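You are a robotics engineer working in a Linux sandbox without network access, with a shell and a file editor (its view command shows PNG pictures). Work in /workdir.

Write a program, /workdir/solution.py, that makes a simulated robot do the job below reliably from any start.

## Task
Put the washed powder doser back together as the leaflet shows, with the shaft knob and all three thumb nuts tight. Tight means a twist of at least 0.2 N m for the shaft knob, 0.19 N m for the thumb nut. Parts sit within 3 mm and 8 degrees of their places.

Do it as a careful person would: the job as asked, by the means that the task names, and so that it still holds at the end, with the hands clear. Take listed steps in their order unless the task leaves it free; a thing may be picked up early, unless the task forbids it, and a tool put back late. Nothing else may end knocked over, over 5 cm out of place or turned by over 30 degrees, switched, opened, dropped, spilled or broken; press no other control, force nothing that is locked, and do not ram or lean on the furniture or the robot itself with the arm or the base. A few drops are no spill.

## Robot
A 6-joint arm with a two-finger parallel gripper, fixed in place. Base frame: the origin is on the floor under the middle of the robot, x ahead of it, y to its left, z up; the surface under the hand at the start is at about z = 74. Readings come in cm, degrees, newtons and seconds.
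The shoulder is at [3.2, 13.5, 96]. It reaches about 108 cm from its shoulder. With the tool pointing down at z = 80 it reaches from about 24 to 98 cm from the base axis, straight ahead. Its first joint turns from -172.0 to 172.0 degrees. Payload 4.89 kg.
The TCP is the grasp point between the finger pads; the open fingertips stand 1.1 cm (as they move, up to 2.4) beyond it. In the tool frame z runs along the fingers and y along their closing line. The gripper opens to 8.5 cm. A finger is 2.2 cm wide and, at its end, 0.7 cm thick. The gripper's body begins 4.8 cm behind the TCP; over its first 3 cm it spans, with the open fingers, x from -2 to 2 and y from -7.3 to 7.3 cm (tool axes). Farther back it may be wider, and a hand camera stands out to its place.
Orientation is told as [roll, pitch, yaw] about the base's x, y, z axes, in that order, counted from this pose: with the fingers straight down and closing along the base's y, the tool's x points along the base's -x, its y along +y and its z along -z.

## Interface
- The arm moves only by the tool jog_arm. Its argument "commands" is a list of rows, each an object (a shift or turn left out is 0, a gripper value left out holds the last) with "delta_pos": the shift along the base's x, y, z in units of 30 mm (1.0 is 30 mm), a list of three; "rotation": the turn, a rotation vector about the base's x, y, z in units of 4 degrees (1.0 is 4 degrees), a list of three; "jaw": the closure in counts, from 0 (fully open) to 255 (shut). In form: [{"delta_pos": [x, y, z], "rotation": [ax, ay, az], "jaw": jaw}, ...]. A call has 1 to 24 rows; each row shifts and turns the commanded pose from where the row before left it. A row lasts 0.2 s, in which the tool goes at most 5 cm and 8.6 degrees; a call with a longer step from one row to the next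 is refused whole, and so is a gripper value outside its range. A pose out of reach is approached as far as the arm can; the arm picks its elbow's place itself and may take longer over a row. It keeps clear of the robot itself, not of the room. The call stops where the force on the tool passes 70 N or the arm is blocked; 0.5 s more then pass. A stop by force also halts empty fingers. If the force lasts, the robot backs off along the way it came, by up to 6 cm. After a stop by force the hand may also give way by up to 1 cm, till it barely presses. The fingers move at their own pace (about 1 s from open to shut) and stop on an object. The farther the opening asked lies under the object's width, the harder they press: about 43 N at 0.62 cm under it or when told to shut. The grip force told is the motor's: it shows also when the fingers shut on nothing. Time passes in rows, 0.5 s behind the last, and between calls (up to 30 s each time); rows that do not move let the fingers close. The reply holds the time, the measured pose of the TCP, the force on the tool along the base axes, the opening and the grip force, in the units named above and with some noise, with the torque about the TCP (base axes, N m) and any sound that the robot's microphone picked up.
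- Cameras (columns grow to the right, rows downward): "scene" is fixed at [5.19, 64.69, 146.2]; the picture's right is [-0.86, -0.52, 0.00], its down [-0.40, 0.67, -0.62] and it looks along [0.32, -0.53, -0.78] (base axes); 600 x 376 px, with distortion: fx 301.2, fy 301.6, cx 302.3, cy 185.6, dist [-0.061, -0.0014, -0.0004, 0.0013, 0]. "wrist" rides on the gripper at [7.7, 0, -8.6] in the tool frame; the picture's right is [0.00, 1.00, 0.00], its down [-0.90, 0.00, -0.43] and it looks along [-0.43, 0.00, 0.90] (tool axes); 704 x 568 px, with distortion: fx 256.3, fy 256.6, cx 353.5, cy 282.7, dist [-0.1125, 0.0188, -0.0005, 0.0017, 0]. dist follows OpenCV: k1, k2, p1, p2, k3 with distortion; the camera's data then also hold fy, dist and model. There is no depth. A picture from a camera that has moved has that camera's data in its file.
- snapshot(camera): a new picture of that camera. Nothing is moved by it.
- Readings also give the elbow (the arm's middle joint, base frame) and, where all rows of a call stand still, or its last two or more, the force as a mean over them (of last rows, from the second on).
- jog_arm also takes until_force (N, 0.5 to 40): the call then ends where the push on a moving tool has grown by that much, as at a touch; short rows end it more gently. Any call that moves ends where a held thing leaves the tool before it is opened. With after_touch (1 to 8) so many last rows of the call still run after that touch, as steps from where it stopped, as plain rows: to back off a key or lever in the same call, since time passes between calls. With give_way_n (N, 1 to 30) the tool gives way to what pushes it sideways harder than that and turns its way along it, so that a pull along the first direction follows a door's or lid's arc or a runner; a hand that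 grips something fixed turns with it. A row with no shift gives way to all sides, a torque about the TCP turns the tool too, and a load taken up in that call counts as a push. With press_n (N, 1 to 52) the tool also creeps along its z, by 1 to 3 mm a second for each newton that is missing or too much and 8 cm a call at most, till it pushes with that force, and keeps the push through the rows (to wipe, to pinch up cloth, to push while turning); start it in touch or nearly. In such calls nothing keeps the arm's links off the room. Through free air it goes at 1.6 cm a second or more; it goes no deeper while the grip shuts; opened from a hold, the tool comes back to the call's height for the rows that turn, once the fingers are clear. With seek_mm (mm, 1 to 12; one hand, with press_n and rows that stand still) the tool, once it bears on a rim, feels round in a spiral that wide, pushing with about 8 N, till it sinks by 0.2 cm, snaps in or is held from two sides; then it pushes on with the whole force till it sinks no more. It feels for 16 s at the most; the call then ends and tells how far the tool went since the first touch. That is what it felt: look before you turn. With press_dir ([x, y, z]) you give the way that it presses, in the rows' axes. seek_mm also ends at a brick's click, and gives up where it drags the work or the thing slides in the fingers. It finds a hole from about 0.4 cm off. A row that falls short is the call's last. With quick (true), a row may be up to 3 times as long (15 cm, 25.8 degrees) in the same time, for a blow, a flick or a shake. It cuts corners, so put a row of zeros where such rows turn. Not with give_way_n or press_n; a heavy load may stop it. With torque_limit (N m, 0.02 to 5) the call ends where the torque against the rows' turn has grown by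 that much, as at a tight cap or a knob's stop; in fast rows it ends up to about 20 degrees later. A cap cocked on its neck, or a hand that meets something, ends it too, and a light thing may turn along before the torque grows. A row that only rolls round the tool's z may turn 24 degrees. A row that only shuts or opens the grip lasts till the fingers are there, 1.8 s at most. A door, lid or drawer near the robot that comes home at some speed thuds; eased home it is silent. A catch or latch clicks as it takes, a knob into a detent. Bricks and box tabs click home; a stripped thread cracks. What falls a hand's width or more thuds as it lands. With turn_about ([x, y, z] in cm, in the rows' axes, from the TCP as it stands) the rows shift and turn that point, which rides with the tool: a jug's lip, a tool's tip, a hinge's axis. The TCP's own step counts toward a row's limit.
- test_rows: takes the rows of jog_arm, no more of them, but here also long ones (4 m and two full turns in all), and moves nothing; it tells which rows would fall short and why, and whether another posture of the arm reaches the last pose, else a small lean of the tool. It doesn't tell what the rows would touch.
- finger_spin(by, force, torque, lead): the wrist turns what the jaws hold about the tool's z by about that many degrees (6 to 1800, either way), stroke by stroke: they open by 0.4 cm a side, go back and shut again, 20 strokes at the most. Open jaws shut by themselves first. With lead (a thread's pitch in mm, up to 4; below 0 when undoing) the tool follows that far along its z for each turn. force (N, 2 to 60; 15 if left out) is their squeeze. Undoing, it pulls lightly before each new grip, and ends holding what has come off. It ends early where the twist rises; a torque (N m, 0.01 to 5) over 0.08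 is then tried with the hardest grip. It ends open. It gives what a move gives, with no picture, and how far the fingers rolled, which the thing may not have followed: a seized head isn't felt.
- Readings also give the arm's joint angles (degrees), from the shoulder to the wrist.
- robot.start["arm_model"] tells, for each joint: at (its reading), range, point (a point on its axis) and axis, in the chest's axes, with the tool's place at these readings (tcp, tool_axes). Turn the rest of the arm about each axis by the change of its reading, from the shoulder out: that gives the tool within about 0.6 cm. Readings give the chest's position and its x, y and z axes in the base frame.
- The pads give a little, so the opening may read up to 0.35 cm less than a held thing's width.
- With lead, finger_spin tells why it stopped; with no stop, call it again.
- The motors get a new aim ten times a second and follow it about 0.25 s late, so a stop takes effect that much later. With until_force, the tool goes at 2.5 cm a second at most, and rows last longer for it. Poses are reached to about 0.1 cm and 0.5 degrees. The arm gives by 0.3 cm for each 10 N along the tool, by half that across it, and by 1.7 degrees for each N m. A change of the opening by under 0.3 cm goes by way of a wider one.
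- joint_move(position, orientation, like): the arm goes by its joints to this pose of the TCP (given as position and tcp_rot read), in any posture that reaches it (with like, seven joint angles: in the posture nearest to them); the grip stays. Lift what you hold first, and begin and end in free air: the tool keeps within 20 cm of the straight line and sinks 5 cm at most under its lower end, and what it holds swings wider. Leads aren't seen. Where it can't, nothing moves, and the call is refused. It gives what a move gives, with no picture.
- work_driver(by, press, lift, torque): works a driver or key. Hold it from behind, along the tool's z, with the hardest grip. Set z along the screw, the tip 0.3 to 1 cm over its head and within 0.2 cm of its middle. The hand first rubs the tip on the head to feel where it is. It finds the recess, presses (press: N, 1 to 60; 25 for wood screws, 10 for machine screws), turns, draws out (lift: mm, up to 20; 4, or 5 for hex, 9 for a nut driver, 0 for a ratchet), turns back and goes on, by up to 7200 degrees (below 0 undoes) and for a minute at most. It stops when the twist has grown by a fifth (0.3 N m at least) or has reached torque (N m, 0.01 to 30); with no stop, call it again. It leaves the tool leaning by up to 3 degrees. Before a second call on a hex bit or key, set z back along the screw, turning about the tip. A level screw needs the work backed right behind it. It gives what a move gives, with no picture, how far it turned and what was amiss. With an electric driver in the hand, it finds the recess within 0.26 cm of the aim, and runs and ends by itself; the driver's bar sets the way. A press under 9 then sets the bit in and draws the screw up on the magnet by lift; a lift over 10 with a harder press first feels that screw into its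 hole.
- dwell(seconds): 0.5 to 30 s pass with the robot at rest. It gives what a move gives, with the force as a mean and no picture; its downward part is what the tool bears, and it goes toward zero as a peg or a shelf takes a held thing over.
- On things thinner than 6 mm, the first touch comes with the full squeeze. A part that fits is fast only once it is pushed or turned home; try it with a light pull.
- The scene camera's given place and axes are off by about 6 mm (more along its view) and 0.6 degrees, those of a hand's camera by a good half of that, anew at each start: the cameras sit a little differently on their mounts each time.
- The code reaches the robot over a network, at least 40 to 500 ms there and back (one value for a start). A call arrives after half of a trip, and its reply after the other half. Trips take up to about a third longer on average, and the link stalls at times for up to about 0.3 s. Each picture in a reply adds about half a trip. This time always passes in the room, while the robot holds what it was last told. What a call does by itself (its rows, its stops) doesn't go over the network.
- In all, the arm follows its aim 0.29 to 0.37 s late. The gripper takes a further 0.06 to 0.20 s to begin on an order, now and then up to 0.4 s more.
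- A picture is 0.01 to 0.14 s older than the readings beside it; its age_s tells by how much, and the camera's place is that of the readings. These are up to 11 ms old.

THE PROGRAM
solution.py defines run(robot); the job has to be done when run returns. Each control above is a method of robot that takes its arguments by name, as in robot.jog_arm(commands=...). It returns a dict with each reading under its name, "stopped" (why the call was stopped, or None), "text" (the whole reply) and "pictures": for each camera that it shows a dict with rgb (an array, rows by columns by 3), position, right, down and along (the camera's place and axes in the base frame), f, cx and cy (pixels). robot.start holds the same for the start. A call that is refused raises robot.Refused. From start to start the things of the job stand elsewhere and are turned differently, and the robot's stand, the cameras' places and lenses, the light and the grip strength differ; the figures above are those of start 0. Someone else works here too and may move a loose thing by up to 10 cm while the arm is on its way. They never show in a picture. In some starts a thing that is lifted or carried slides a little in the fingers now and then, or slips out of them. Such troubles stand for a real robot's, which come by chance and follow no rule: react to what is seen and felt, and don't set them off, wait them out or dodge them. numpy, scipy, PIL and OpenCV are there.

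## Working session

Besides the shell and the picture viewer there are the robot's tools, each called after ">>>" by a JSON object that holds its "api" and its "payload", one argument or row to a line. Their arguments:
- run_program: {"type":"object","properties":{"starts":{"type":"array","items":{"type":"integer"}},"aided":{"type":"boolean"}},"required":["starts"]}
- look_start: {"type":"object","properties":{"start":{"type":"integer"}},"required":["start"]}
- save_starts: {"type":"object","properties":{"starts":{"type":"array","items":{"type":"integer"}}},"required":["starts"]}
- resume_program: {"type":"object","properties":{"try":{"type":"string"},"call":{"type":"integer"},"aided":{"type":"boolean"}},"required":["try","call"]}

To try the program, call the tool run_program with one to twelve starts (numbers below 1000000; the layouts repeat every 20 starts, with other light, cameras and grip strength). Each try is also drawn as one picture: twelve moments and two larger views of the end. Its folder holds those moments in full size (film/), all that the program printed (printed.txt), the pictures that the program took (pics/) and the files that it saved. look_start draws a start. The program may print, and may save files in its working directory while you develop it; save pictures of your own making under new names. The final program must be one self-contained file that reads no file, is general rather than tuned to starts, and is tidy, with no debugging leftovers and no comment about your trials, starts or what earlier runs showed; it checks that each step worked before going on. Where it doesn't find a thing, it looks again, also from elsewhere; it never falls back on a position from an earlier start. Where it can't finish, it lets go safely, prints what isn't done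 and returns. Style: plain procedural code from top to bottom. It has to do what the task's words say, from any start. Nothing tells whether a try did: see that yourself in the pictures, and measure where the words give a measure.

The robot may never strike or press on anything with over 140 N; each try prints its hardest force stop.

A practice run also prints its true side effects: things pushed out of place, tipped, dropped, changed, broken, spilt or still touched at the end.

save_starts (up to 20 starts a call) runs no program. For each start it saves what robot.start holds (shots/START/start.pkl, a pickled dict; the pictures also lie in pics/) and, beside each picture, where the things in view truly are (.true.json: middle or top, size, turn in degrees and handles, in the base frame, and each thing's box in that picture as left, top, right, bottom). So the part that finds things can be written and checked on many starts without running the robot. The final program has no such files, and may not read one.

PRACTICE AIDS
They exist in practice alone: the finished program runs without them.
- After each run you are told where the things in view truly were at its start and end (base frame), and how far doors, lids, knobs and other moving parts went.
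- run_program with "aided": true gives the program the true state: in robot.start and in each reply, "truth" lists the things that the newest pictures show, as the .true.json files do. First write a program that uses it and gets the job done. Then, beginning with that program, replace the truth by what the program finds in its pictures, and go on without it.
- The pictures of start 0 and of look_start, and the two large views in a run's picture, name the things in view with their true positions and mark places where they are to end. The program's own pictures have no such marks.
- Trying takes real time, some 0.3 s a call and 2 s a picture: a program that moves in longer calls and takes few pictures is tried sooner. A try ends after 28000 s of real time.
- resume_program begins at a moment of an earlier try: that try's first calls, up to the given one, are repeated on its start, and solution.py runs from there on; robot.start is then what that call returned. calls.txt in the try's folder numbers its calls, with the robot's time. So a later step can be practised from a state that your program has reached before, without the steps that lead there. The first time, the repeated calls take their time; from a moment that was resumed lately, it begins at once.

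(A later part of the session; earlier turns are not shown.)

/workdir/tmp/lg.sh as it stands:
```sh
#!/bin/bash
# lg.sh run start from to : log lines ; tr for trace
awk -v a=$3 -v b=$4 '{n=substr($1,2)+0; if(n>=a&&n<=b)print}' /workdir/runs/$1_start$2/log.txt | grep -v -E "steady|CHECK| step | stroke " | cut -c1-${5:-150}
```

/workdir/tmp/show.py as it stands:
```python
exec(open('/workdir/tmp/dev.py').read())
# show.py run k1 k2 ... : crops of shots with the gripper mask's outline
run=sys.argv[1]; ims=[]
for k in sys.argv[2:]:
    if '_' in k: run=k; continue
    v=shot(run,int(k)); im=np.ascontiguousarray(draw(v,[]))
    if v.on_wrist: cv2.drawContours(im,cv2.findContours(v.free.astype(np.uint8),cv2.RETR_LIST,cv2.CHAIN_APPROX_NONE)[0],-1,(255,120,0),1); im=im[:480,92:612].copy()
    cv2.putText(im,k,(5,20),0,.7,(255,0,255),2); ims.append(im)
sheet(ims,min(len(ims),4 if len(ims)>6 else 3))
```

>>> {"api": "run_program", "payload": {
  "starts": [8,0],
  "aided": true
}}

```text
start 8: the program ran to its end; ended at 1308 s after 433 calls; force stops 0; side effects: none; picture: runs/026_start8/film.png
truly, at the start (base frame, cm): white dosing disc middle [49.6, -7.1, 75.3], turned 142.0 degrees; blue dosing disc middle [22.5, -34.3, 75.1], turned -139.0 degrees; dosing sleeve middle [61.0, -19.1, 76.3], turned 108.0 degrees; dosing sleeve middle [67.9, -29.6, 76.3], turned 104.0 degrees; dosing sleeve middle [67.3, 0.1, 76.3], turned 111.0 degrees; dosing sleeve middle [74.3, -2.6, 76.3], turned -126.0 degrees; dosing sleeve middle [63.7, 7.9, 76.3], turned 25.0 degrees; dosing sleeve middle [66.4, -14.6, 76.3], turned -163.0 degrees; spacer ring middle [75.3, -19.8, 74.6], turned -6.0 degrees; powder wiper middle [33.6, -45.0, 75.4], turned -62.0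 degrees; hopper bridge middle [35.0, -24.0, 74.5], turned -20.0 degrees; steel hopper middle [46.8, -61.9, 79.6], turned -50.0 degrees; lump screen middle [5.6, -56.3, 75.5], turned 49.0 degrees; hopper lid middle [8.9, -43.2, 75.5], turned -56.0 degrees; shaft knob middle [67.8, 18.8, 75.1], turned 172.0 degrees; thumb nut middle [68.8, 10.7, 74.8], turned -142.0 degrees
truly, at the end (base frame, cm): white dosing disc middle [49.6, -7.1, 75.3], turned 142.0 degrees; blue dosing disc middle [14.0, -77.5, 81.2], turned -79.0 degrees; dosing sleeve middle [61.0, -19.1, 76.3], turned 108.0 degrees; dosing sleeve middle [67.9, -29.6, 76.3], turned 104.0 degrees; dosing sleeve middle [67.3, 0.1, 76.3], turned 111.0 degrees; dosing sleeve middle [74.3, -2.6, 76.3], turned -126.0 degrees; dosing sleeve middle [63.7, 7.9, 76.3], turned 25.0 degrees; dosing sleeve middle [66.4, -14.6, 76.3], turned -163.0 degrees; spacer ring middle [75.3, -19.8, 74.6], turned -6.0 degrees; powder wiper middle [33.6, -45.0, 75.4], turned -62.0 degrees; hopper bridge middle [35.0, -24.0, 74.5], turned -20.0 degrees; steel hopper middle [46.8, -61.9, 79.6], turned -50.0 degrees; lump screen middle [10.1, -50.3, 75.5], turned -165.0 degrees; shaft knob middle [67.8, 18.8, 75.1], turned 172.0 degrees; thumb nut middle [68.8, 10.7, 74.8], turned -142.0 degrees; thumb nut middle [71.9, 4.7, 74.8], turned -53.0 degrees

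start 0: the program ran to its end; ended at 523 s after 204 calls; force stops 0; side effects: none; picture: runs/026_start0/film.png
truly, at the start (base frame, cm): white dosing disc middle [39.6, 47.3, 75.3], turned -94.0 degrees; blue dosing disc middle [36.7, 1.8, 75.1], turned 87.0 degrees; dosing sleeve middle [27.4, 56.7, 76.3], turned 74.0 degrees; dosing sleeve middle [42.5, 60.5, 76.3], turned 53.0 degrees; dosing sleeve middle [61.1, 54.0, 76.3], turned -167.0 degrees; dosing sleeve middle [53.8, 53.5, 76.3], turned -54.0 degrees; dosing sleeve middle [56.3, 41.1, 76.3], turned 133.0 degrees; dosing sleeve middle [60.7, 59.9, 76.3], turned -114.0 degrees; spacer ring middle [50.6, 73.3, 74.6], turned 169.0 degrees; powder wiper middle [51.7, 7.1, 75.6], turned 11.0 degrees; hopper bridge middle [39.6, 26.0, 74.5], turned -98.0 degrees; steel hopper middle [64.3, 10.4, 79.6], turned -153.0 degrees; lump screen middle [43.9, -18.2, 75.5], turned -1.0 degrees; hopper lid middle [30.4, -14.2, 75.5], turned 2.0 degrees; shaft knob middle [33.6, 72.8, 75.1], turned 75.0 degrees; thumb nut middle [48.3, 59.3, 74.8], turned 4.0 degrees
truly, at the end (base frame, cm): white dosing disc middle [39.6, 47.3, 75.3], turned -94.0 degrees; blue dosing disc middle [63.1, -33.3, 75.1], turned 63.0 degrees; dosing sleeve middle [27.4, 56.7, 76.3], turned 74.0 degrees; dosing sleeve middle [42.5, 60.5, 76.3], turned 53.0 degrees; dosing sleeve middle [61.1, 54.0, 76.3], turned -167.0 degrees; dosing sleeve middle [53.8, 53.5, 76.3], turned -54.0 degrees; dosing sleeve middle [56.3, 41.1, 76.3], turned 133.0 degrees; dosing sleeve middle [60.7, 59.9, 76.3], turned -114.0 degrees; spacer ring middle [50.6, 73.3, 74.6], turned 169.0 degrees; powder wiper middle [51.7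, 7.1, 75.6], turned 11.0 degrees; hopper bridge middle [39.6, 26.0, 74.5], turned -98.0 degrees; steel hopper middle [64.3, 10.4, 79.6], turned -153.0 degrees; lump screen middle [78.2, -22.3, 75.5], turned -135.0 degrees; hopper lid middle [77.2, -9.8, 75.5], turned 5.0 degrees; shaft knob middle [33.6, 72.8, 75.1], turned 75.0 degrees; thumb nut middle [48.3, 59.3, 74.8], turned 4.0 degrees
```

```bash
cd /workdir; for s in 8 0; do echo == $s; grep -E "TOSSED|NOW|RESULT|HITCH|laid|EXC|detour|no flip|shut" runs/026_start$s/log.txt | cut -c1-170; done
```

```text
== 8
[39 t110 p16] shut 2.24 29.7 [ 0.09 -0.13  0.05] [-0.1 -0.5 -0.1]
[46 t128 p17] TOSSED lid [ 24.9 -74.1  88.3]
[62 t174 p23] NOW lid [  3.35 -75.9   75.55] tilt 0 {'centre': [3.4, -75.9, 75.5], 'size': [9.4, 9.4, 3.1], 'tilt': 0}
[62 t174 p23] RESULT lid standing 0
[71 t196 p25] shut 1.4 29.9 [-0.01  0.09  0.06] [-0.2  0.5  0.6]
[78 t214 p26] HITCH in toss screen the move ended early (stopped in row 2: the arm was blocked (hand on something outside); the commanded pose is now the measured one)
[93 t262 p32] NOW screen [  7.73 -51.    75.65] tilt 143 {'centre': [7.8, -50.9, 75.6], 'size': [8.4, 8.4, 3.0], 'tilt': 145}
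[93 t262 p32] detour 1.2
[103 t295 p35] HITCH screen it isn't where it was [ 12.2 -43.2  85.6] 2.28
[117 t340 p41] NOW screen [  7.74 -50.98  75.74] tilt 143 {'centre': [7.8, -50.9, 75.6], 'size': [8.4, 8.4, 3.0], 'tilt': 145}
[117 t340 p41] detour 1.16
[126 t372 p44] HITCH screen the move ended early (out of reach) [ 11.  -43.6  82.1] 2.28
[134 t391 p47] NOW screen [  7.76 -50.95  75.83] tilt 143 {'centre': [7.8, -50.9, 75.6], 'size': [8.4, 8.4, 3.0], 'tilt': 145}
[134 t391 p47] detour 1.17
[144 t419 p50] HITCH screen it isn't where it was [ 16.6 -39.8  84.7] 1.96
[158 t462 p56] NOW screen [  7.74 -50.98  75.72] tilt 143 {'centre': [7.8, -50.9, 75.6], 'size': [8.4, 8.4, 3.0], 'tilt': 145}
[158 t462 p56] detour 1.08
[166 t491 p59] HITCH screen it isn't where it was [ 18.9 -42.5  84.8] 1.96
[181 t540 p65] NOW screen [  7.75 -50.99  75.7 ] tilt 142 {'centre': [7.8, -50.9, 75.6], 'size': [8.4, 8.4, 3.0], 'tilt': 145}
[181 t540 p65] detour 1.04
[191 t575 p68] HITCH screen it isn't where it was [ 20.4 -44.6  85. ] 2.79
[205 t618 p74] NOW screen [  7.73 -50.98  75.65] tilt 143 {'centre': [7.8, -50.9, 75.6], 'size': [8.4, 8.4, 3.0], 'tilt': 145}
[205 t618 p74] detour 0.96
[214 t648 p77] HITCH screen it isn't where it was [ 21.2 -47.1  85. ] 3.96
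[229 t696 p83] NOW screen [  7.76 -51.    75.69] tilt 143 {'centre': [7.8, -50.9, 75.6], 'size': [8.4, 8.4, 3.0], 'tilt': 145}
[229 t696 p83] detour 0.66
[239 t728 p86] HITCH screen the move ended early (out of reach) [ 11.1 -43.6  82.2] 2.3
[247 t748 p89] NOW screen [  7.73 -50.95  75.85] tilt 143 {'centre': [7.8, -50.9, 75.6], 'size': [8.4, 8.4, 3.0], 'tilt': 145}
[247 t748 p89] detour 0.72
[262 t782 p93] shut 0.6 27.6 [0.02 0.13 0.04] [-0.3 -0.7  2.3]
[266 t794 p94] laid screen [  9.  -51.1  76. ] tilt 29 [0.01 0.18 0.05] 0.49
[275 t816 p97] NOW screen [  9.99 -50.33  75.5 ] tilt 0 {'centre': [10.1, -50.3, 75.5], 'size': [8.4, 8.4, 3.0], 'tilt': 0}
[275 t816 p97] RESULT screen standing 7
[284 t840 p99] shut 2.22 30.4 [0.02 0.07 0.04] [ 0.4 -0.5  0.3]
[289 t853 p100] HITCH in toss lid the move ended early (stopped in row 8: the arm was blocked (forearm on something outside); the commanded pose is now the measured one)
[337 t986 p123] RESULT lid lost
[346 t1012 p125] HITCH in toss screen the fingers met something on their way down
[360 t1059 p131] NOW screen [  9.98 -50.32  75.5 ] tilt 0 {'centre': [10.1, -50.3, 75.5], 'size': [8.4, 8.4, 3.0], 'tilt': 0}
[360 t1059 p131] RESULT screen standing 0
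[369 t1080 p133] shut 3.19 29.7 [-0.03 -0.    0.  ] [-0.7 -0.2  0.7]
[375 t1096 p134] TOSSED blue disc [ 24.9 -73.8  88.2]
[431 t1285 p160] RESULT blue disc lost
== 0
[39 t103 p16] shut 2.19 43.4 [-0.01  0.05 -0.03] [ 0.8 -0.2  0. ]
[45 t118 p17] TOSSED lid [ 70.4 -21.9  81.1]
[60 t156 p23] NOW lid [73.74 -9.07 75.79] tilt 152 {'centre': [73.8, -9.1, 75.8], 'size': [9.4, 9.4, 3.1], 'tilt': 151}
[60 t156 p23] detour 1.13
[75 t190 p27] shut 1.13 43.2 [0.02 0.01 0.03] [-0.1 -0.3  0.5]
[80 t203 p28] laid lid [75.1 -8.8 76.3] tilt 29 [-0.03  0.03  0.04] 1.13
[88 t220 p31] NOW lid [74.98 -8.21 75.55] tilt 0 {'centre': [75.0, -8.2, 75.5], 'size': [9.4, 9.4, 3.1], 'tilt': 0}
[88 t220 p31] RESULT lid standing 0
[94 t236 p33] HITCH in toss screen it isn't where it was
[108 t275 p39] NOW screen [ 48.74 -16.94  75.5 ] tilt 0 {'centre': [48.8, -16.9, 75.5], 'size': [8.4, 8.4, 3.0], 'tilt': 0}
[108 t275 p39] RESULT screen standing 0
[117 t296 p41] shut 2.14 42.9 [ 0.03 -0.1   0.13] [0.5 0.7 0. ]
[124 t313 p42] TOSSED lid [ 67.3 -20.1  81.5]
[139 t350 p48] NOW lid [77.23 -9.84 75.55] tilt 0 {'centre': [77.2, -9.8, 75.5], 'size': [9.4, 9.4, 3.1], 'tilt': 0}
[139 t350 p48] RESULT lid standing 0
[149 t372 p50] shut 1.41 42.7 [ 0.07 -0.32  0.16] [-0.4 -0.6 -0.6]
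[156 t387 p51] TOSSED screen [ 59.3 -25.2  89.3]
[171 t429 p57] NOW screen [ 78.19 -22.29  75.5 ] tilt 0 {'centre': [78.2, -22.3, 75.5], 'size': [8.4, 8.4, 3.0], 'tilt': 0}
[171 t429 p57] RESULT screen standing 0
[180 t452 p59] shut 3.19 43.0 [ 0.02 -0.06  0.09] [-0.5  0.9  0.7]
[186 t467 p60] TOSSED blue disc [ 62.7 -17.8  81.5]
[202 t512 p66] NOW blue disc [ 63.07 -33.35  75.1 ] tilt 0 {'centre': [63.1, -33.3, 75.1], 'size': [14.4, 14.4, 2.2], 'tilt': 0}
[202 t512 p66] RESULT blue disc standing 0
```

```bash
cd /workdir; tmp/lg.sh 026 8 93 128 170; tmp/lg.sh 026 8 247 266 170; grep -E "out of reach|blocked" runs/026_start8/trace.txt | sed -e 's/| ft_force.*joint angles/| j/; s/| joints allow.*//; s/approached as far as the arm can//' | cut -c1-380; python3 tmp/show.py 026_start8 33 34 35 43 44 50
```

```text
[93 t262 p32] recognise screen [  7.8 -51.   75.7] -> [  7.7 -51.   75.6] tilt 143 0.73
[93 t262 p32] missed {}
[93 t262 p32] NOW screen [  7.73 -51.    75.65] tilt 143 {'centre': [7.8, -50.9, 75.6], 'size': [8.4, 8.4, 3.0], 'tilt': 145}
[93 t262 p32] detour 1.2
[93 t262 p32] take screen [  7.9 -51.9  76.8] tilt 143 grip [-4.85 -2.56  0.7 ] 1.4 lean 56
[103 t295 p35] remeasure screen [0.1  0.01 0.07] [ 0.2 -0.3  0.2] 0.31
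[103 t295 p35] HITCH screen it isn't where it was [ 12.2 -43.2  85.6] 2.28
[110 t310 p38] recognise screen [  7.9 -51.5  75.5] -> [  7.8 -51.   75.6] tilt 143 0.87
[117 t340 p41] recognise screen [  7.8 -51.   75.6] -> [  7.7 -51.   75.7] tilt 143 0.8
[117 t340 p41] missed {}
[117 t340 p41] NOW screen [  7.74 -50.98  75.74] tilt 143 {'centre': [7.8, -50.9, 75.6], 'size': [8.4, 8.4, 3.0], 'tilt': 145}
[117 t340 p41] detour 1.16
[117 t340 p41] take screen [  7.9 -51.9  76.9] tilt 143 grip [-4.05 -3.67  0.7 ] 1.41 lean 57
[125 t370 p44] remeasure screen [0.03 0.03 0.09] [ 0.3 -0.3  1.2] 0.58
[126 t372 p44] HITCH screen the move ended early (out of reach) [ 11.  -43.6  82.1] 2.28
[247 t748 p89] missed {}
[247 t748 p89] NOW screen [  7.73 -50.95  75.85] tilt 143 {'centre': [7.8, -50.9, 75.6], 'size': [8.4, 8.4, 3.0], 'tilt': 145}
[247 t748 p89] detour 0.72
[247 t748 p89] take screen [  7.9 -51.8  77. ] tilt 143 grip [-0.2  -3.38 -2.25] 5.99 lean 61
[256 t773 p92] remeasure screen [-0.    0.02  0.1 ] [ 0.8 -1.2  0.7] 0.48
[258 t775 p93] remeasure screen [ 0.06 -0.03 -0.08] [-0.5 -2.7  1. ] 0.45
[260 t779 p93] down [ 0.01  0.13 -0.01] [ 1.5  0.3 -0.8]
[262 t782 p93] shut 0.6 27.6 [0.02 0.13 0.04] [-0.3 -0.7  2.3]
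[263 t782 p94] grip [ 3.68 -0.1   2.5 ] [-26.6 -26.6  25.3]
[266 t794 p94] laid screen [  9.  -51.1  76. ] tilt 29 [0.01 0.18 0.05] 0.49
78 jog_arm 2 {} time_s: 213.5 | position: [15.61, -50.53, 81.28] | tcp_rot: [0.8, 79.9, 4.1] | j: [-68.9, 45.0, 0.0, 99.4, 84.6, 159.6, -28.7] | elbow: [17.36, -27.87, 126.0] 
126 jog_arm 4 {} time_s: 371.5 | position: [11.05, -43.58, 82.06] | tcp_rot: [-55.7, 15.7, -12.2] | j: [-91.2, 49.0, 0.0, 150.7, 255.0, 107.9, -96.7] | elbow: [6.08, -32.09, 124.0] | out of reach, : row 2 (row 2: the arm would meet the robot's body; short by 1.0 cm and 0.0 degrees) 
239 jog_arm 4 {} time_s: 728.1 | position: [11.06, -43.56, 82.19] | tcp_rot: [-55.9, 16.3, -12.6] | j: [-90.5, 48.8, 0.0, 150.5, 254.6, 109.2, -96.7] | elbow: [6.27, -32.07, 124.02] | out of reach, : row 2 (row 2: the arm would meet the robot's body; short by 1.1 cm and 0.0 degrees) 
289 jog_arm 9 {} time_s: 852.6 | position: [18.28, -74.91, 89.06] | tcp_rot: [-2.0, 80.1, 37.0] | j: [-74.3, 63.3, 0.0, 78.9, 208.4, 154.8, -157.9] | elbow: [17.09, -36.43, 115.04] 
344 jog_arm 5 {'until_force': 6} time_s: 1007.6 | position: [10.28, -47.5, 78.99] | tcp_rot: [0.1, -50.0, -96.3] | j: [-104.6, 48.0, 0.0, 149.1, 246.7, 83.6, -5.4] | elbow: [-1.3, -30.98, 124.46] | out of reach, : row 2 (row 2: the arm would meet the robot's body; short by 0.5 cm and 0.0 degrees) 
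```

View /workdir/tmp/v.png

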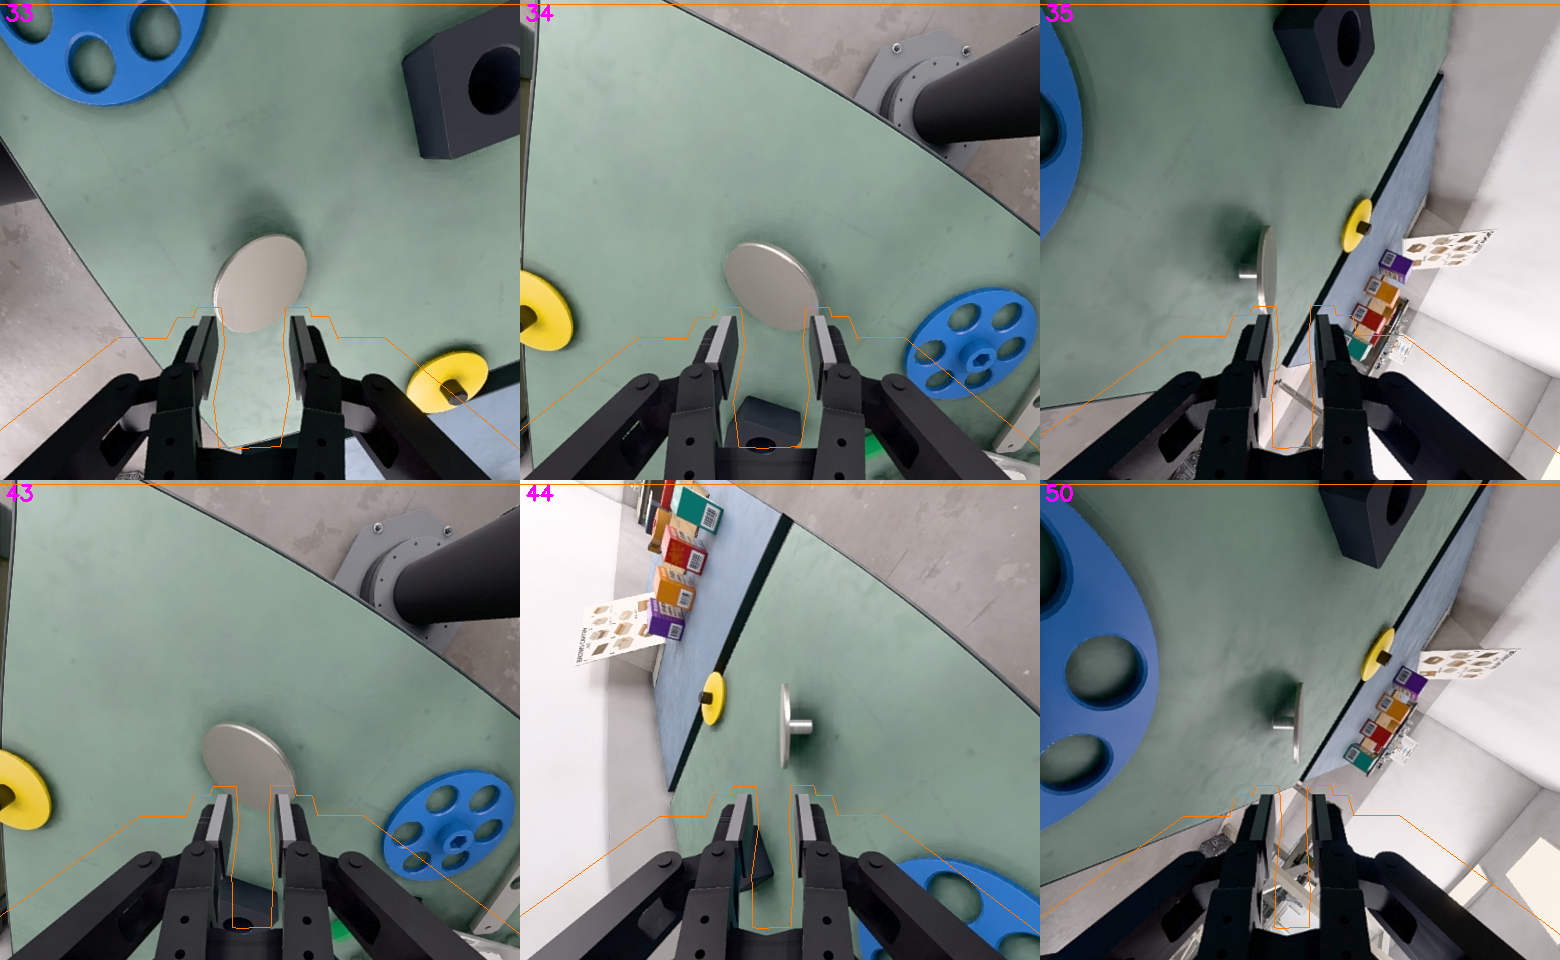

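```bash
cd /workdir; ls; wc -l src/*.py; cat build.sh; cat src/a_core.py
```

```text
__pycache__
build.sh
old
pics
runs
shots
solution.py
src
start0
tmp
   92 src/a_core.py
  152 src/b_pic.py
  233 src/c_fit.py
  213 src/d_find.py
  164 src/e_move.py
  284 src/f_plan.py
   43 src/g_seat.py
  158 src/g_turn.py
  160 src/h_hand.py
  179 src/j_search.py
  240 src/k_fit.py
  177 src/z_run.py
 2095 total
#!/bin/bash
# usage: build.sh [extra.py] | build.sh final
cd /workdir
if [ "$1" = final ]; then cat src/*.py | grep -v '#DBG$' > solution.py
else cat src/*.py tmp/dbg.py $1 > solution.py
fi
python3 -m py_compile solution.py
"""Assembles the powder doser in the order of its leaflet.

Lengths are in cm, angles in degrees, forces in N. A pose is a pair (place, rotation matrix).
The doser's frame has its origin on the table under the shaft, x away from the label, y to the left.
"""
from itertools import product
from types import SimpleNamespace

import cv2
import numpy as np
from scipy.spatial import ConvexHull, cKDTree
from scipy.spatial.transform import Rotation

TABLE = 74.0
UP = np.array([0.0, 0.0, 1.0])
FINGERS_DOWN = np.diag([-1.0, 1.0, -1.0])
CAMERA_IN_TOOL = np.array([7.68, 0.0, -8.58])
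CAMERA_SLANT = 25.5
FULL_OPENING = 8.53
SPARE = 0.9

S = SimpleNamespace()


class Hitch(Exception):
    """A step didn't go as planned."""


# ---------------------------------------------------------------- geometry

def turn(vector):
    return Rotation.from_rotvec(np.radians(vector)).as_matrix()


def turn_vector(R):
    return np.degrees(Rotation.from_matrix(R).as_rotvec())


def about_z(angle):
    return turn([0, 0, angle])


def heading(vector):
    return np.degrees(np.arctan2(vector[1], vector[0]))


def wrap(angle, period=360):
    return (angle + period / 2) % period - period / 2


def unit(vectors):
    return vectors / np.maximum(np.linalg.norm(vectors, axis=-1, keepdims=True), 1e-9)


def apart(a, b):
    return float(np.hypot(a[0] - b[0], a[1] - b[1]))


def tilt_of(R):
    return np.degrees(np.arccos(np.clip(R[2, 2], -1, 1)))


def compose(a, b):
    return a[0] + a[1] @ b[0], a[1] @ b[1]


def invert(a):
    return -a[1].T @ a[0], a[1].T


def place(pose, points):
    return pose[0] + np.asarray(points, float) @ pose[1].T


def level_pose(x, y, z, yaw=0.0):
    return np.array([x, y, z], float), about_z(yaw)


def tool_axes(yaw, lean=0.0):
    """The tool with its camera behind it as seen along yaw, the fingers leaning ahead by lean."""
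    return about_z(yaw) @ turn([0, -lean, 0]) @ FINGERS_DOWN


def tip_depth(width):
    """How far the fingertips stand beyond the TCP at this opening."""
    return 2.4 + 5.715 * (np.sqrt(1 - (width / 11.43 - 0.105) ** 2) - 0.9945)


def box_corners(x, y, z):
    return np.array([[a, b, c] for a in x for b in y for c in z], float)
```

```bash
cd /workdir; cat src/b_pic.py src/c_fit.py
```

```text
# ---------------------------------------------------------------- pictures

def make_view(picture, width=None):
    """A picture with what is needed to measure in it; width is the opening, for the wrist camera."""
    view = SimpleNamespace(
        image=np.array(picture["rgb"][:480], np.uint8), width=width, on_wrist=width is not None, maps={},
        origin=np.array(picture["position"], float),
        axes=Rotation.from_matrix(np.c_[picture["right"], picture["down"], picture["along"]]).as_matrix(),
        focal=np.array([picture["f"], picture.get("fy", picture["f"])]),
        centre=np.array([picture["cx"], picture["cy"]]),
        dist=np.array(picture.get("dist", [0] * 5), float))
    if view.on_wrist:
        R = view.axes @ (turn([0, -CAMERA_SLANT, 0]) @ about_z(90)).T
        view.tool = view.origin - R @ CAMERA_IN_TOOL, R
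    view.free = free_of_gripper(view)
    view.colour = balanced(view)
    return view


def camera_pose(view, mount=None):
    if not view.on_wrist:
        return view.origin, view.axes
    mount = S.mount if mount is None else mount
    return view.origin + view.axes @ mount[:3], view.axes @ turn(mount[3:])


def project(view, points, mount=None):
    """Pixels of points; those that the lens can't see come out far off the picture."""
    origin, axes = camera_pose(view, mount)
    q = (points - origin) @ axes
    depth = np.maximum(q[..., 2], 1e-3)
    x, y = q[..., 0] / depth, q[..., 1] / depth
    k1, k2, p1, p2, k3 = view.dist
    r2 = np.minimum(x * x + y * y, 5.0)
    gain = 1 + r2 * (k1 + r2 * (k2 + r2 * k3))
    u = x * gain + 2 * p1 * x * y + p2 * (r2 + 2 * x * x)
    v = y * gain + 2 * p2 * x * y + p1 * (r2 + 2 * y * y)
    return np.clip(np.stack([u, v], -1) * view.focal + view.centre, -5000, 5000)


def on_plane(view, pixels, z):
    """Where the rays through these pixels meet the level z."""
    K = np.array([[view.focal[0], 0, view.centre[0]], [0, view.focal[1], view.centre[1]], [0, 0, 1]])
    flat = cv2.undistortPointsIter(np.array(pixels, float).reshape(-1, 1, 2), K, view.dist, None, None,
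                                   (cv2.TERM_CRITERIA_COUNT, 25, 0)).reshape(-1, 2)
    origin, axes = camera_pose(view)
    rays = np.c_[flat, np.ones(len(flat))] @ axes.T
    return origin + rays * ((z - origin[2]) / np.minimum(rays[:, 2:], -1e-3))


def sample(image, pixels, how=cv2.INTER_LINEAR):
    grid = pixels.reshape(-1, 1, 2) if pixels.ndim == 2 else pixels
    values = cv2.remap(image, grid.astype(np.float32), None, how)
    return values.reshape(pixels.shape[:-1] + image.shape[2:]).astype(np.float32)


def sees(view, pixels):
    return sample(view.free, pixels) > 252 if len(pixels) else np.zeros(0, bool)


def free_of_gripper(view):
    """255 where the picture shows the room, 0 where it shows the gripper."""
    free = np.full(view.image.shape[:2], 255, np.uint8)
    if view.on_wrist:
        half, tip = view.width / 2, tip_depth(view.width)
        pad = box_corners((-1.1, 1.1), (half - 0.05, half + 0.8), (tip - 4, tip))
        back = box_corners((-1.35, 1.35), (half + 0.4, half + 1.5), (tip - 4, tip - 1.3))
        link = np.r_[box_corners((-2, 2), (half, half + 3.1), (tip - 5.6, tip - 3.7)),
                     box_corners((-2, 2), (0.6, 7.0), (-8.0, -7.0))]
        palm = box_corners((-3.1, 3.1), (0, 4), (-8.0, -6.2))
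        for corners in (pad, back, link, palm):
            for side in (1, -1):
                pixels = project(view, place(view.tool, corners * [1, side, 1]))
                cv2.fillConvexPoly(free, cv2.convexHull(pixels.astype(np.int32)), 0)
    free[[0, -1]] = free[:, [0, -1]] = 0
    margin = 7 if S.calibrated or not view.on_wrist else 27
    return cv2.erode(free, np.ones((margin, margin), np.uint8))


def greenness(colour):
    return (colour[..., 1] - (colour[..., 0] + colour[..., 2]) / 2) / (colour.sum(-1) + 30)


def balanced(view):
    """The picture scaled so that the green table has its usual colour."""
    smooth = cv2.GaussianBlur(view.image.astype(np.float32), (0, 0), 0.7)
    some = smooth[::4, ::4][view.free[::4, ::4] > 0]
    green = greenness(some)
    table = some[(green > 0.035) & (green < 0.16) & (some[:, 1] > 35)]
    gain = np.array([92, 120, 96]) / np.median(table, 0) if len(table) > 200 else 1
    return np.clip(smooth * np.float32(gain) + 0.5, 0, 255).astype(np.uint8)


def plan_grid(middle, half, step):
    """The x, y of a square of cells around middle, as an array of rows by columns by 2."""
    line = np.arange(-half, half + step / 2, step)
    return np.stack(np.meshgrid(middle[0] + line, middle[1] + line), -1)


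def plan_view(view, grid, z):
    """The picture laid onto the level z: its colours, and where it shows that level."""
    pixels = project(view, np.dstack([grid, np.full(grid.shape[:2], z)]))
    return sample(view.colour, pixels), sees(view, pixels)


def ramp(values, low, high):
    return np.clip((values - low) / (high - low), 0, 1).astype(np.float32)


def spread(image, kernel):
    return cv2.filter2D(image.astype(np.float32), -1, kernel.astype(np.float32), borderType=cv2.BORDER_CONSTANT)


def mean_under(values, seen, kernel):
    """The mean of the seen values under a stencil, and the share of the stencil that was seen."""
    share = spread(seen, kernel / kernel.sum())
    return spread(values * seen, kernel / kernel.sum()) / np.maximum(share, 0.05), share


def table_colour(colour):
    green = greenness(colour)
    return (ramp(green, 0.025, 0.05) * ramp(green, 0.2, 0.15) * ramp(colour[..., 1], 20, 40)
            * (colour[..., 1] > 1.05 * colour[..., 0]))


def pale_colour(colour):
    return ramp(greenness(colour), 0.05, 0.025) * ramp(colour.min(-1), 70, 100)


def spot_doser(view, middle, half):
    """The best match for the doser's pale plate on the green table: its score and rough pose."""
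    step = 0.5
    grid = plan_grid(middle, half, step)
    colour, seen = plan_view(view, grid, TABLE + 4)
    pale, table, light = pale_colour(colour), table_colour(colour), np.log(colour.sum(-1) + 30)
    stencil = plan_grid((0, 0), 19, step)
    radius = np.linalg.norm(stencil, axis=-1)
    inner, _ = mean_under(light, seen, (radius > 5) & (radius < 7))
    outer, _ = mean_under(light, seen, (radius > 7.6) & (radius < 8.5))
    best = 0, None
    for yaw in range(0, 180, 5):
        u, v = np.moveaxis(np.abs(stencil @ about_z(yaw)[:2, :2]), -1, 0)
        outside = np.maximum(u - 8.5, v - 12.5)
        plate, share = mean_under(pale, seen, outside < -0.3)
        border, _ = mean_under(table, seen, (outside > 0.3) & (outside < 2.5))
        score = plate ** 2 * border * ramp(share, 0.3, 0.9) * (0.5 + 0.5 * ramp(inner - outer, 0, 0.15))
        cell = np.unravel_index(score.argmax(), score.shape)
        if score[cell] > best[0]:
            best = float(score[cell]), level_pose(*grid[cell], TABLE, yaw)
    return best


# ---------------------------------------------------------------- shapes, and fitting them to pictures

# Colour mixes that are high on a thing and low beside it; ANY takes every change of colour.
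ANY, LIGHT, DARK, PALE = (0, 0, 0), (0.6, 0.6, 0.6), (-0.6, -0.6, -0.6), (0.9, -0.2, 0.9)
BLUE, RED, YELLOW, GREEN = (-0.6, -0.5, 1.1), (1.1, -0.7, -0.3), (1.0, 0.1, -1.1), (-1.4, 1.2, -0.2)


def wall_edges(points, normals, low, high, mix):
    """The top and foot of an upright wall, in rows: a point, the normals of its two faces, the colour mix."""
    ones = np.ones((len(points), 1))
    return np.r_[np.c_[points, high * ones, normals, 0 * ones, ones * UP, ones * mix],
                 np.c_[points, low * ones, normals, 0 * ones, -ones * UP, ones * mix]]


def circle(radius, low, high, mix, at=(0, 0), hole=False):
    angles = np.linspace(0, 2 * np.pi, int(16 + 11 * radius), endpoint=False)
    normals = np.c_[np.cos(angles), np.sin(angles)]
    return wall_edges(at + radius * normals, -normals if hole else normals, low, high, mix)


def polygon(corners, low, high, mix, hole=False, gap=0.5):
    corners, rows = np.array(corners, float), []
    sides = np.roll(corners, -1, 0) - corners
    normals = unit(sides[:, ::-1] * [1, -1]) * (-1 if hole else 1)
    for corner, side, normal, before in zip(corners, sides, normals, np.roll(normals, 1, 0)):
        count = max(2, int(np.linalg.norm(side) / gap))
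        steps = (np.arange(count)[:, None] + 1) / (count + 1)
        rows.append(wall_edges(corner + steps * side, np.tile(normal, (count, 1)), low, high, mix))
        if not hole:
            rows += [np.r_[corner, z, normal, 0, before, 0, mix] for z in np.arange(low + gap, high - gap / 2, gap)]
    return np.vstack(rows)


def rectangle(half_x, half_y):
    return [(half_x, -half_y), (half_x, half_y), (-half_x, half_y), (-half_x, -half_y)]


def six_round(radius, first=0):
    return [radius * about_z(first + 60 * k)[:2, 0] for k in range(6)]


def star(low, high):
    angles = np.linspace(0, 2 * np.pi, 48, endpoint=False)
    points = (1.5 + 0.14 * np.cos(6 * angles))[:, None] * np.c_[np.cos(angles), np.sin(angles)]
    along = unit(np.roll(points, -1, 0) - np.roll(points, 1, 0))
    return wall_edges(points, np.c_[along[:, 1], -along[:, 0]], low, high, DARK)


def marking(corners, at, R, mix):
    """A flat figure on a face, in rows: a point, the face's normal, the way out of the figure, the colour mix."""
    points, out, face, mixes = np.split(polygon(corners, 0, 0, mix, gap=0.25), 4, axis=1)
    return np.c_[place((at, R), points), face @ R.T, out @ R.T, mixes][face[:, 2] > 0]


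def shape(*outlines, posts=(), marks=(), pieces=()):
    """posts are round columns (x, y, radius, foot, top); pieces are convex bodies (corners, colour mix)."""
    edges, marks = (np.vstack([np.empty((0, 12)), *rows]) for rows in (outlines, marks))
    return SimpleNamespace(edges=edges, posts=posts, marks=marks, pieces=pieces)


def rim(radius, count=36):
    angles = np.linspace(0, 2 * np.pi, count, endpoint=False)
    return radius * np.c_[np.cos(angles), np.sin(angles)]


def drum(*profile, at=(0, 0)):
    """The corners of a round piece, given as (radius, height) pairs."""
    return np.vstack([np.c_[at + rim(radius), np.full(36, z)] for radius, z in profile])


def round_marks(radius, height, mix):
    """A round figure on the foot and on the top of a part."""
    corners = rim(radius, int(6 + 9 * radius))
    return [marking(corners, z * UP, turn([roll, 0, 0]), mix) for z, roll in ((0, 180), (height, 0))]


POCKETS = six_round(4.8)
WIPER_POST, BRIDGE_POSTS, HOPPER_SEAT = (-4.0, 10.0), ((4.8, 10.0), (4.8, -10.0)), (4.8, 0.0)
WIPER_HOLE = -3.05
BRIDGE_RIM = [(11.6, -1.4), (11.6, 1.4), (10.8, 2.2), (-10.8, 2.2),
              (-11.6, 1.4), (-11.6, -1.4), (-10.8, -2.2), (10.8, -2.2)]

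SHAPES = {
    "doser": shape(polygon(rectangle(8.5, 12.5), 3.9, 3.9, PALE), circle(7.37, 4.5, 4.5, LIGHT),
                   posts=[(*WIPER_POST, 1.0, 5.5, 10), *[(*at, 0.8, 5.5, 11) for at in BRIDGE_POSTS]]),
    "white disc": shape(circle(7.2, 0.05, 0.97, PALE), *[circle(1.645, 0.1, 0.9, PALE, at, True) for at in POCKETS]),
    "blue disc": shape(circle(7.2, 0.1, 0.75, BLUE), *[circle(1.645, 0.2, 0.7, BLUE, at, True) for at in POCKETS]),
    "ring": shape(circle(1.6, 0.12, 1.17, RED), circle(0.94, 1.17, 1.17, RED, hole=True)),
    "sleeve": shape(circle(1.6, 4.57, 4.57, LIGHT), circle(1.37, 4.57, 4.57, LIGHT, hole=True)),
    "knob": shape(star(1.0, 2.05)),
    "nut": shape(circle(1.2, 0.44, 1.57, YELLOW)),
    "wiper": shape(polygon(rectangle(4.35, 1.1), 0, 1.2, GREEN, gap=0.25), marks=[
        marking(six_round(0.8, 30), (WIPER_HOLE, 0, 1.2), np.eye(3), DARK),
        marking(six_round(0.8, 30), (WIPER_HOLE, 0, 0), turn([180, 0, 0]), DARK),
        marking(rectangle(1.8, 0.15), (2.2, 0, -1.2), turn([180, 0, 0]), DARK),
        *[marking(rectangle(1.8, 0.6), (2.2, 0.15 * y, -0.6), turn([-90 * y, 0, 0]), DARK) for y in (1, -1)]]),
    "bridge": shape(polygon(BRIDGE_RIM, 0.95, 0.95, PALE), circle(1.67, 0.8, 0.95, PALE, hole=True),
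                    *[circle(0.47, 0.9, 0.9, PALE, (x, 0), True) for x in (-10, 10)]),
    "hopper": shape(circle(4.6, 11.3, 11.3, PALE), circle(4.28, 11.3, 11.3, LIGHT, hole=True)),
    "screen": shape(circle(4.2, 0.43, 0.5, PALE)),
    "lid": shape(circle(4.7, 0.72, 0.98, YELLOW)),
}

# The parts as they look from any side.
WHOLES = {
    **SHAPES,
    "white disc": shape(SHAPES["white disc"].edges, marks=2 * round_marks(0.88, 2.6, DARK)),
    "blue disc": shape(SHAPES["blue disc"].edges, marks=2 * round_marks(0.88, 2.2, DARK)),
    "screen": shape(pieces=[(drum((4.2, 0), (4.2, 0.5)), PALE), (drum((0.68, 0.5), (0.68, 3)), PALE)],
                    marks=[marking(rim(0.68, 24), 3 * UP, np.eye(3), LIGHT)]),
    "lid": shape(SHAPES["lid"].edges, marks=[round_marks(4.2, 0, LIGHT)[0][::5], round_marks(1.05, 3.1, DARK)[1]]),
    "sleeve": shape(pieces=[(drum((1.6, 0), (1.6, 4.6)), ANY)],
                    marks=round_marks(1.6, 4.6, LIGHT) + round_marks(1.37, 4.6, DARK)),
    "ring": shape(pieces=[(drum((1.6, 0.03), (1.6, 1.17)), RED)]),
    "nut": shape(pieces=[(drum((1.21, 0.46), (1.21, 1.6)), YELLOW), (drum((0.87, 0), (0.87, 0.5)), YELLOW)],
                 marks=round_marks(0.5, 1.6, DARK)),
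    "knob": shape(pieces=[(drum((1.4, 0), (1.4, 0.8)), ANY), (drum((1.36, 0.8), (1.36, 2.1)), DARK),
                          *[(drum((0.4, 0.95), (0.4, 2.05), at=at), DARK) for at in six_round(1.24)]],
                  marks=round_marks(1.44, 2.2, LIGHT)[:1]),
    "hopper": shape(pieces=[(drum((1.6, 0), (1.6, 2.9)), ANY), (drum((2.05, 2.7), (2.05, 3.2)), ANY),
                            (drum((1.56, 3.2), (4.45, 7.1), (4.45, 11)), ANY), (drum((4.6, 10.9), (4.6, 11.2)), ANY)],
                    marks=round_marks(4.28, 11.3, DARK)[1:]),
}


def silhouette(view, pieces, pose, mount):
    """Points on the common outline of convex pieces, in rows: the point, the way along the outline, the colour mix."""
    hulls, rows = [], []
    for corners, mix in pieces:
        pixels = project(view, place(pose, corners), mount)
        order = cv2.convexHull(pixels.astype(np.float32), returnPoints=False)[:, 0]
        loop = np.r_[order, order[0]]
        lengths = np.r_[0, np.cumsum(np.linalg.norm(np.diff(pixels[loop], axis=0), axis=1))]
        steps = np.arange(1, lengths[-1] - 1, max(3, lengths[-1] / 80))
        here, ahead = (np.stack([np.interp(steps + k, lengths, line) for line in corners[loop].T], 1) for k in (-1, 1))
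        rows.append(np.c_[(here + ahead) / 2, unit(ahead - here), np.tile(mix, (len(steps), 1))])
        hulls.append(pixels[loop])
    rows = np.vstack(rows)
    pixels, outer = project(view, place(pose, rows[:, :3]), mount), np.ones(len(rows), bool)
    for hull in hulls:
        inward = unit(np.diff(hull, axis=0))[:, ::-1] * [-1, 1]
        outer &= (pixels @ inward.T - (hull[:-1] * inward).sum(1)).min(1) < 0.5
    return rows[outer]


def visible_edges(view, form, pose, mount):
    """The points of the shape's silhouette in its own frame, with their pixels, normals and colour mixes."""
    eye = place(invert(pose), camera_pose(view, mount)[0])
    points, first, second, _ = np.split(form.edges, 4, axis=1)
    grazing = ((eye - points) * first).sum(1) * ((eye - points) * second).sum(1) < 0
    facing = (unit(eye - form.marks[:, :3]) * form.marks[:, 3:6]).sum(1) > 0.55
    points, first, second, mix = np.split(np.r_[form.edges[grazing], form.marks[facing]], 4, axis=1)
    normal, along = first + second, unit(np.cross(first, second))
    normal[grazing.sum():] = second[grazing.sum():]
    for x, y, radius, low, high in form.posts:
        toward = eye[:2] - (x, y)
        for side in (1, -1):
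            out = about_z(heading(toward) + side * np.degrees(np.arccos(min(1, radius / apart(eye, (x, y))))))[:, 0]
            line = np.array([(x, y, z) + radius * out for z in np.arange(low, high, 0.15)])
            points, normal = np.r_[points, line], np.r_[normal, 0 * line + out]
            along, mix = np.r_[along, 0 * line + UP], np.r_[mix, 0 * line]
    if form.pieces:
        line, way, mixes = np.split(silhouette(view, form.pieces, pose, mount), 3, axis=1)
        points, normal = np.r_[points, line], np.r_[normal, unit(np.cross(way, line - eye))]
        along, mix = np.r_[along, way], np.r_[mix, mixes]
    pixels = project(view, place(pose, points), mount)
    way = project(view, place(pose, points + 0.02 * along), mount) - pixels
    across = unit(np.c_[way[:, 1], -way[:, 0]])
    opening = project(view, place(pose, points + 0.02 * normal), mount) - pixels
    across *= np.where((across * opening).sum(1, keepdims=True) < 0, -1, 1)
    seen = sees(view, pixels)
    return points[seen], pixels[seen], across[seen], mix[seen]


def edge_offsets(view, pixels, across, mix, reach):
    """How far along each normal the best edge lies, in pixels, and how strong it is."""
    steps = np.arange(-reach - 1, reach + 1.01, 0.5)
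    line = pixels[:, None] + steps[None, :, None] * across[:, None]
    side = 0.7 * np.c_[across[:, 1], -across[:, 0]][:, None]
    colour = (sample(view.image, line + side, cv2.INTER_CUBIC) + sample(view.image, line - side, cv2.INTER_CUBIC)) / 2
    drop = colour[:, :-2] - colour[:, 2:]
    strength = np.where(mix.any(1)[:, None], (drop * mix[:, None]).sum(2), np.linalg.norm(drop, axis=2))
    before, here, after = strength[:, :-2], strength[:, 1:-1], strength[:, 2:]
    peaks = np.where((here >= before) & (here > after), here, 0)
    best = np.arange(len(pixels)), (peaks * np.exp(-0.5 * (steps[2:-2] / reach) ** 2)).argmax(1)
    bend = np.minimum(before[best] - 2 * here[best] + after[best], -1e-6)
    return steps[2:-2][best[1]] + np.clip(0.25 * (before[best] - after[best]) / bend, -0.3, 0.3), peaks[best]


def nudged(pose, change):
    return pose[0] + change[:3], turn(change[3:6]) @ pose[1]


ON_TABLE, FREE = (1, 1, 0, 0, 0, 10), (1, 1, 1, 10, 10, 10)


def fit(views, form, pose, slack=ON_TABLE, reaches=(5, 3, 2, 1.5), mount_slack=(0,) * 6):
    """Moves the pose (and the camera on its mount) till the shape's edges lie on those in the pictures.

    slack is how far each of the three shifts and three turns may be off. Returns the pose, the mount,
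    the share of the edge points in view that found their edge, and their number.
    """
    sigma = np.r_[slack, mount_slack, 0.3].astype(float)
    state, loose = np.zeros(13), np.flatnonzero(sigma)

    def misses(x):
        now, mount = nudged(pose, x), S.mount + x[6:12]
        return np.concatenate([((project(view, place(now, points), mount) - goals) * across).sum(1) + x[12]
                               for view, points, goals, across in pairs])

    for reach in reaches:
        pairs, weights = [], []
        for view in views:
            points, pixels, across, mix = visible_edges(view, form, nudged(pose, state), S.mount + state[6:12])
            if len(points):
                offsets, strength = edge_offsets(view, pixels, across, mix, reach)
                pairs.append((view, points, pixels + offsets[:, None] * across, across))
                weights.append(ramp(strength, 3, 12))
        if not pairs:
            return pose, S.mount, 0.0, 0
        weights = np.concatenate(weights)
        miss = misses(state)
        slopes = np.stack([(misses(state + 1e-3 * np.eye(13)[k]) - miss) / 1e-3 for k in loose], 1)
        change = np.zeros(len(loose))
        for scale in reach * np.array([1, 0.6, 0.4, 0.3, 0.25, 0.25]):
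            trust = weights / (1 + ((miss + slopes @ change) / scale) ** 2) ** 2
            normal = slopes.T @ (slopes * trust[:, None]) + np.diag(sigma[loose] ** -2.0)
            change = -np.linalg.solve(normal, slopes.T @ (trust * miss) + state[loose] / sigma[loose] ** 2)
        state[loose] += change
    support = float(np.mean(weights * (np.abs(misses(state)) < 0.8)))
    return nudged(pose, state), S.mount + state[6:12], support, len(weights)
```

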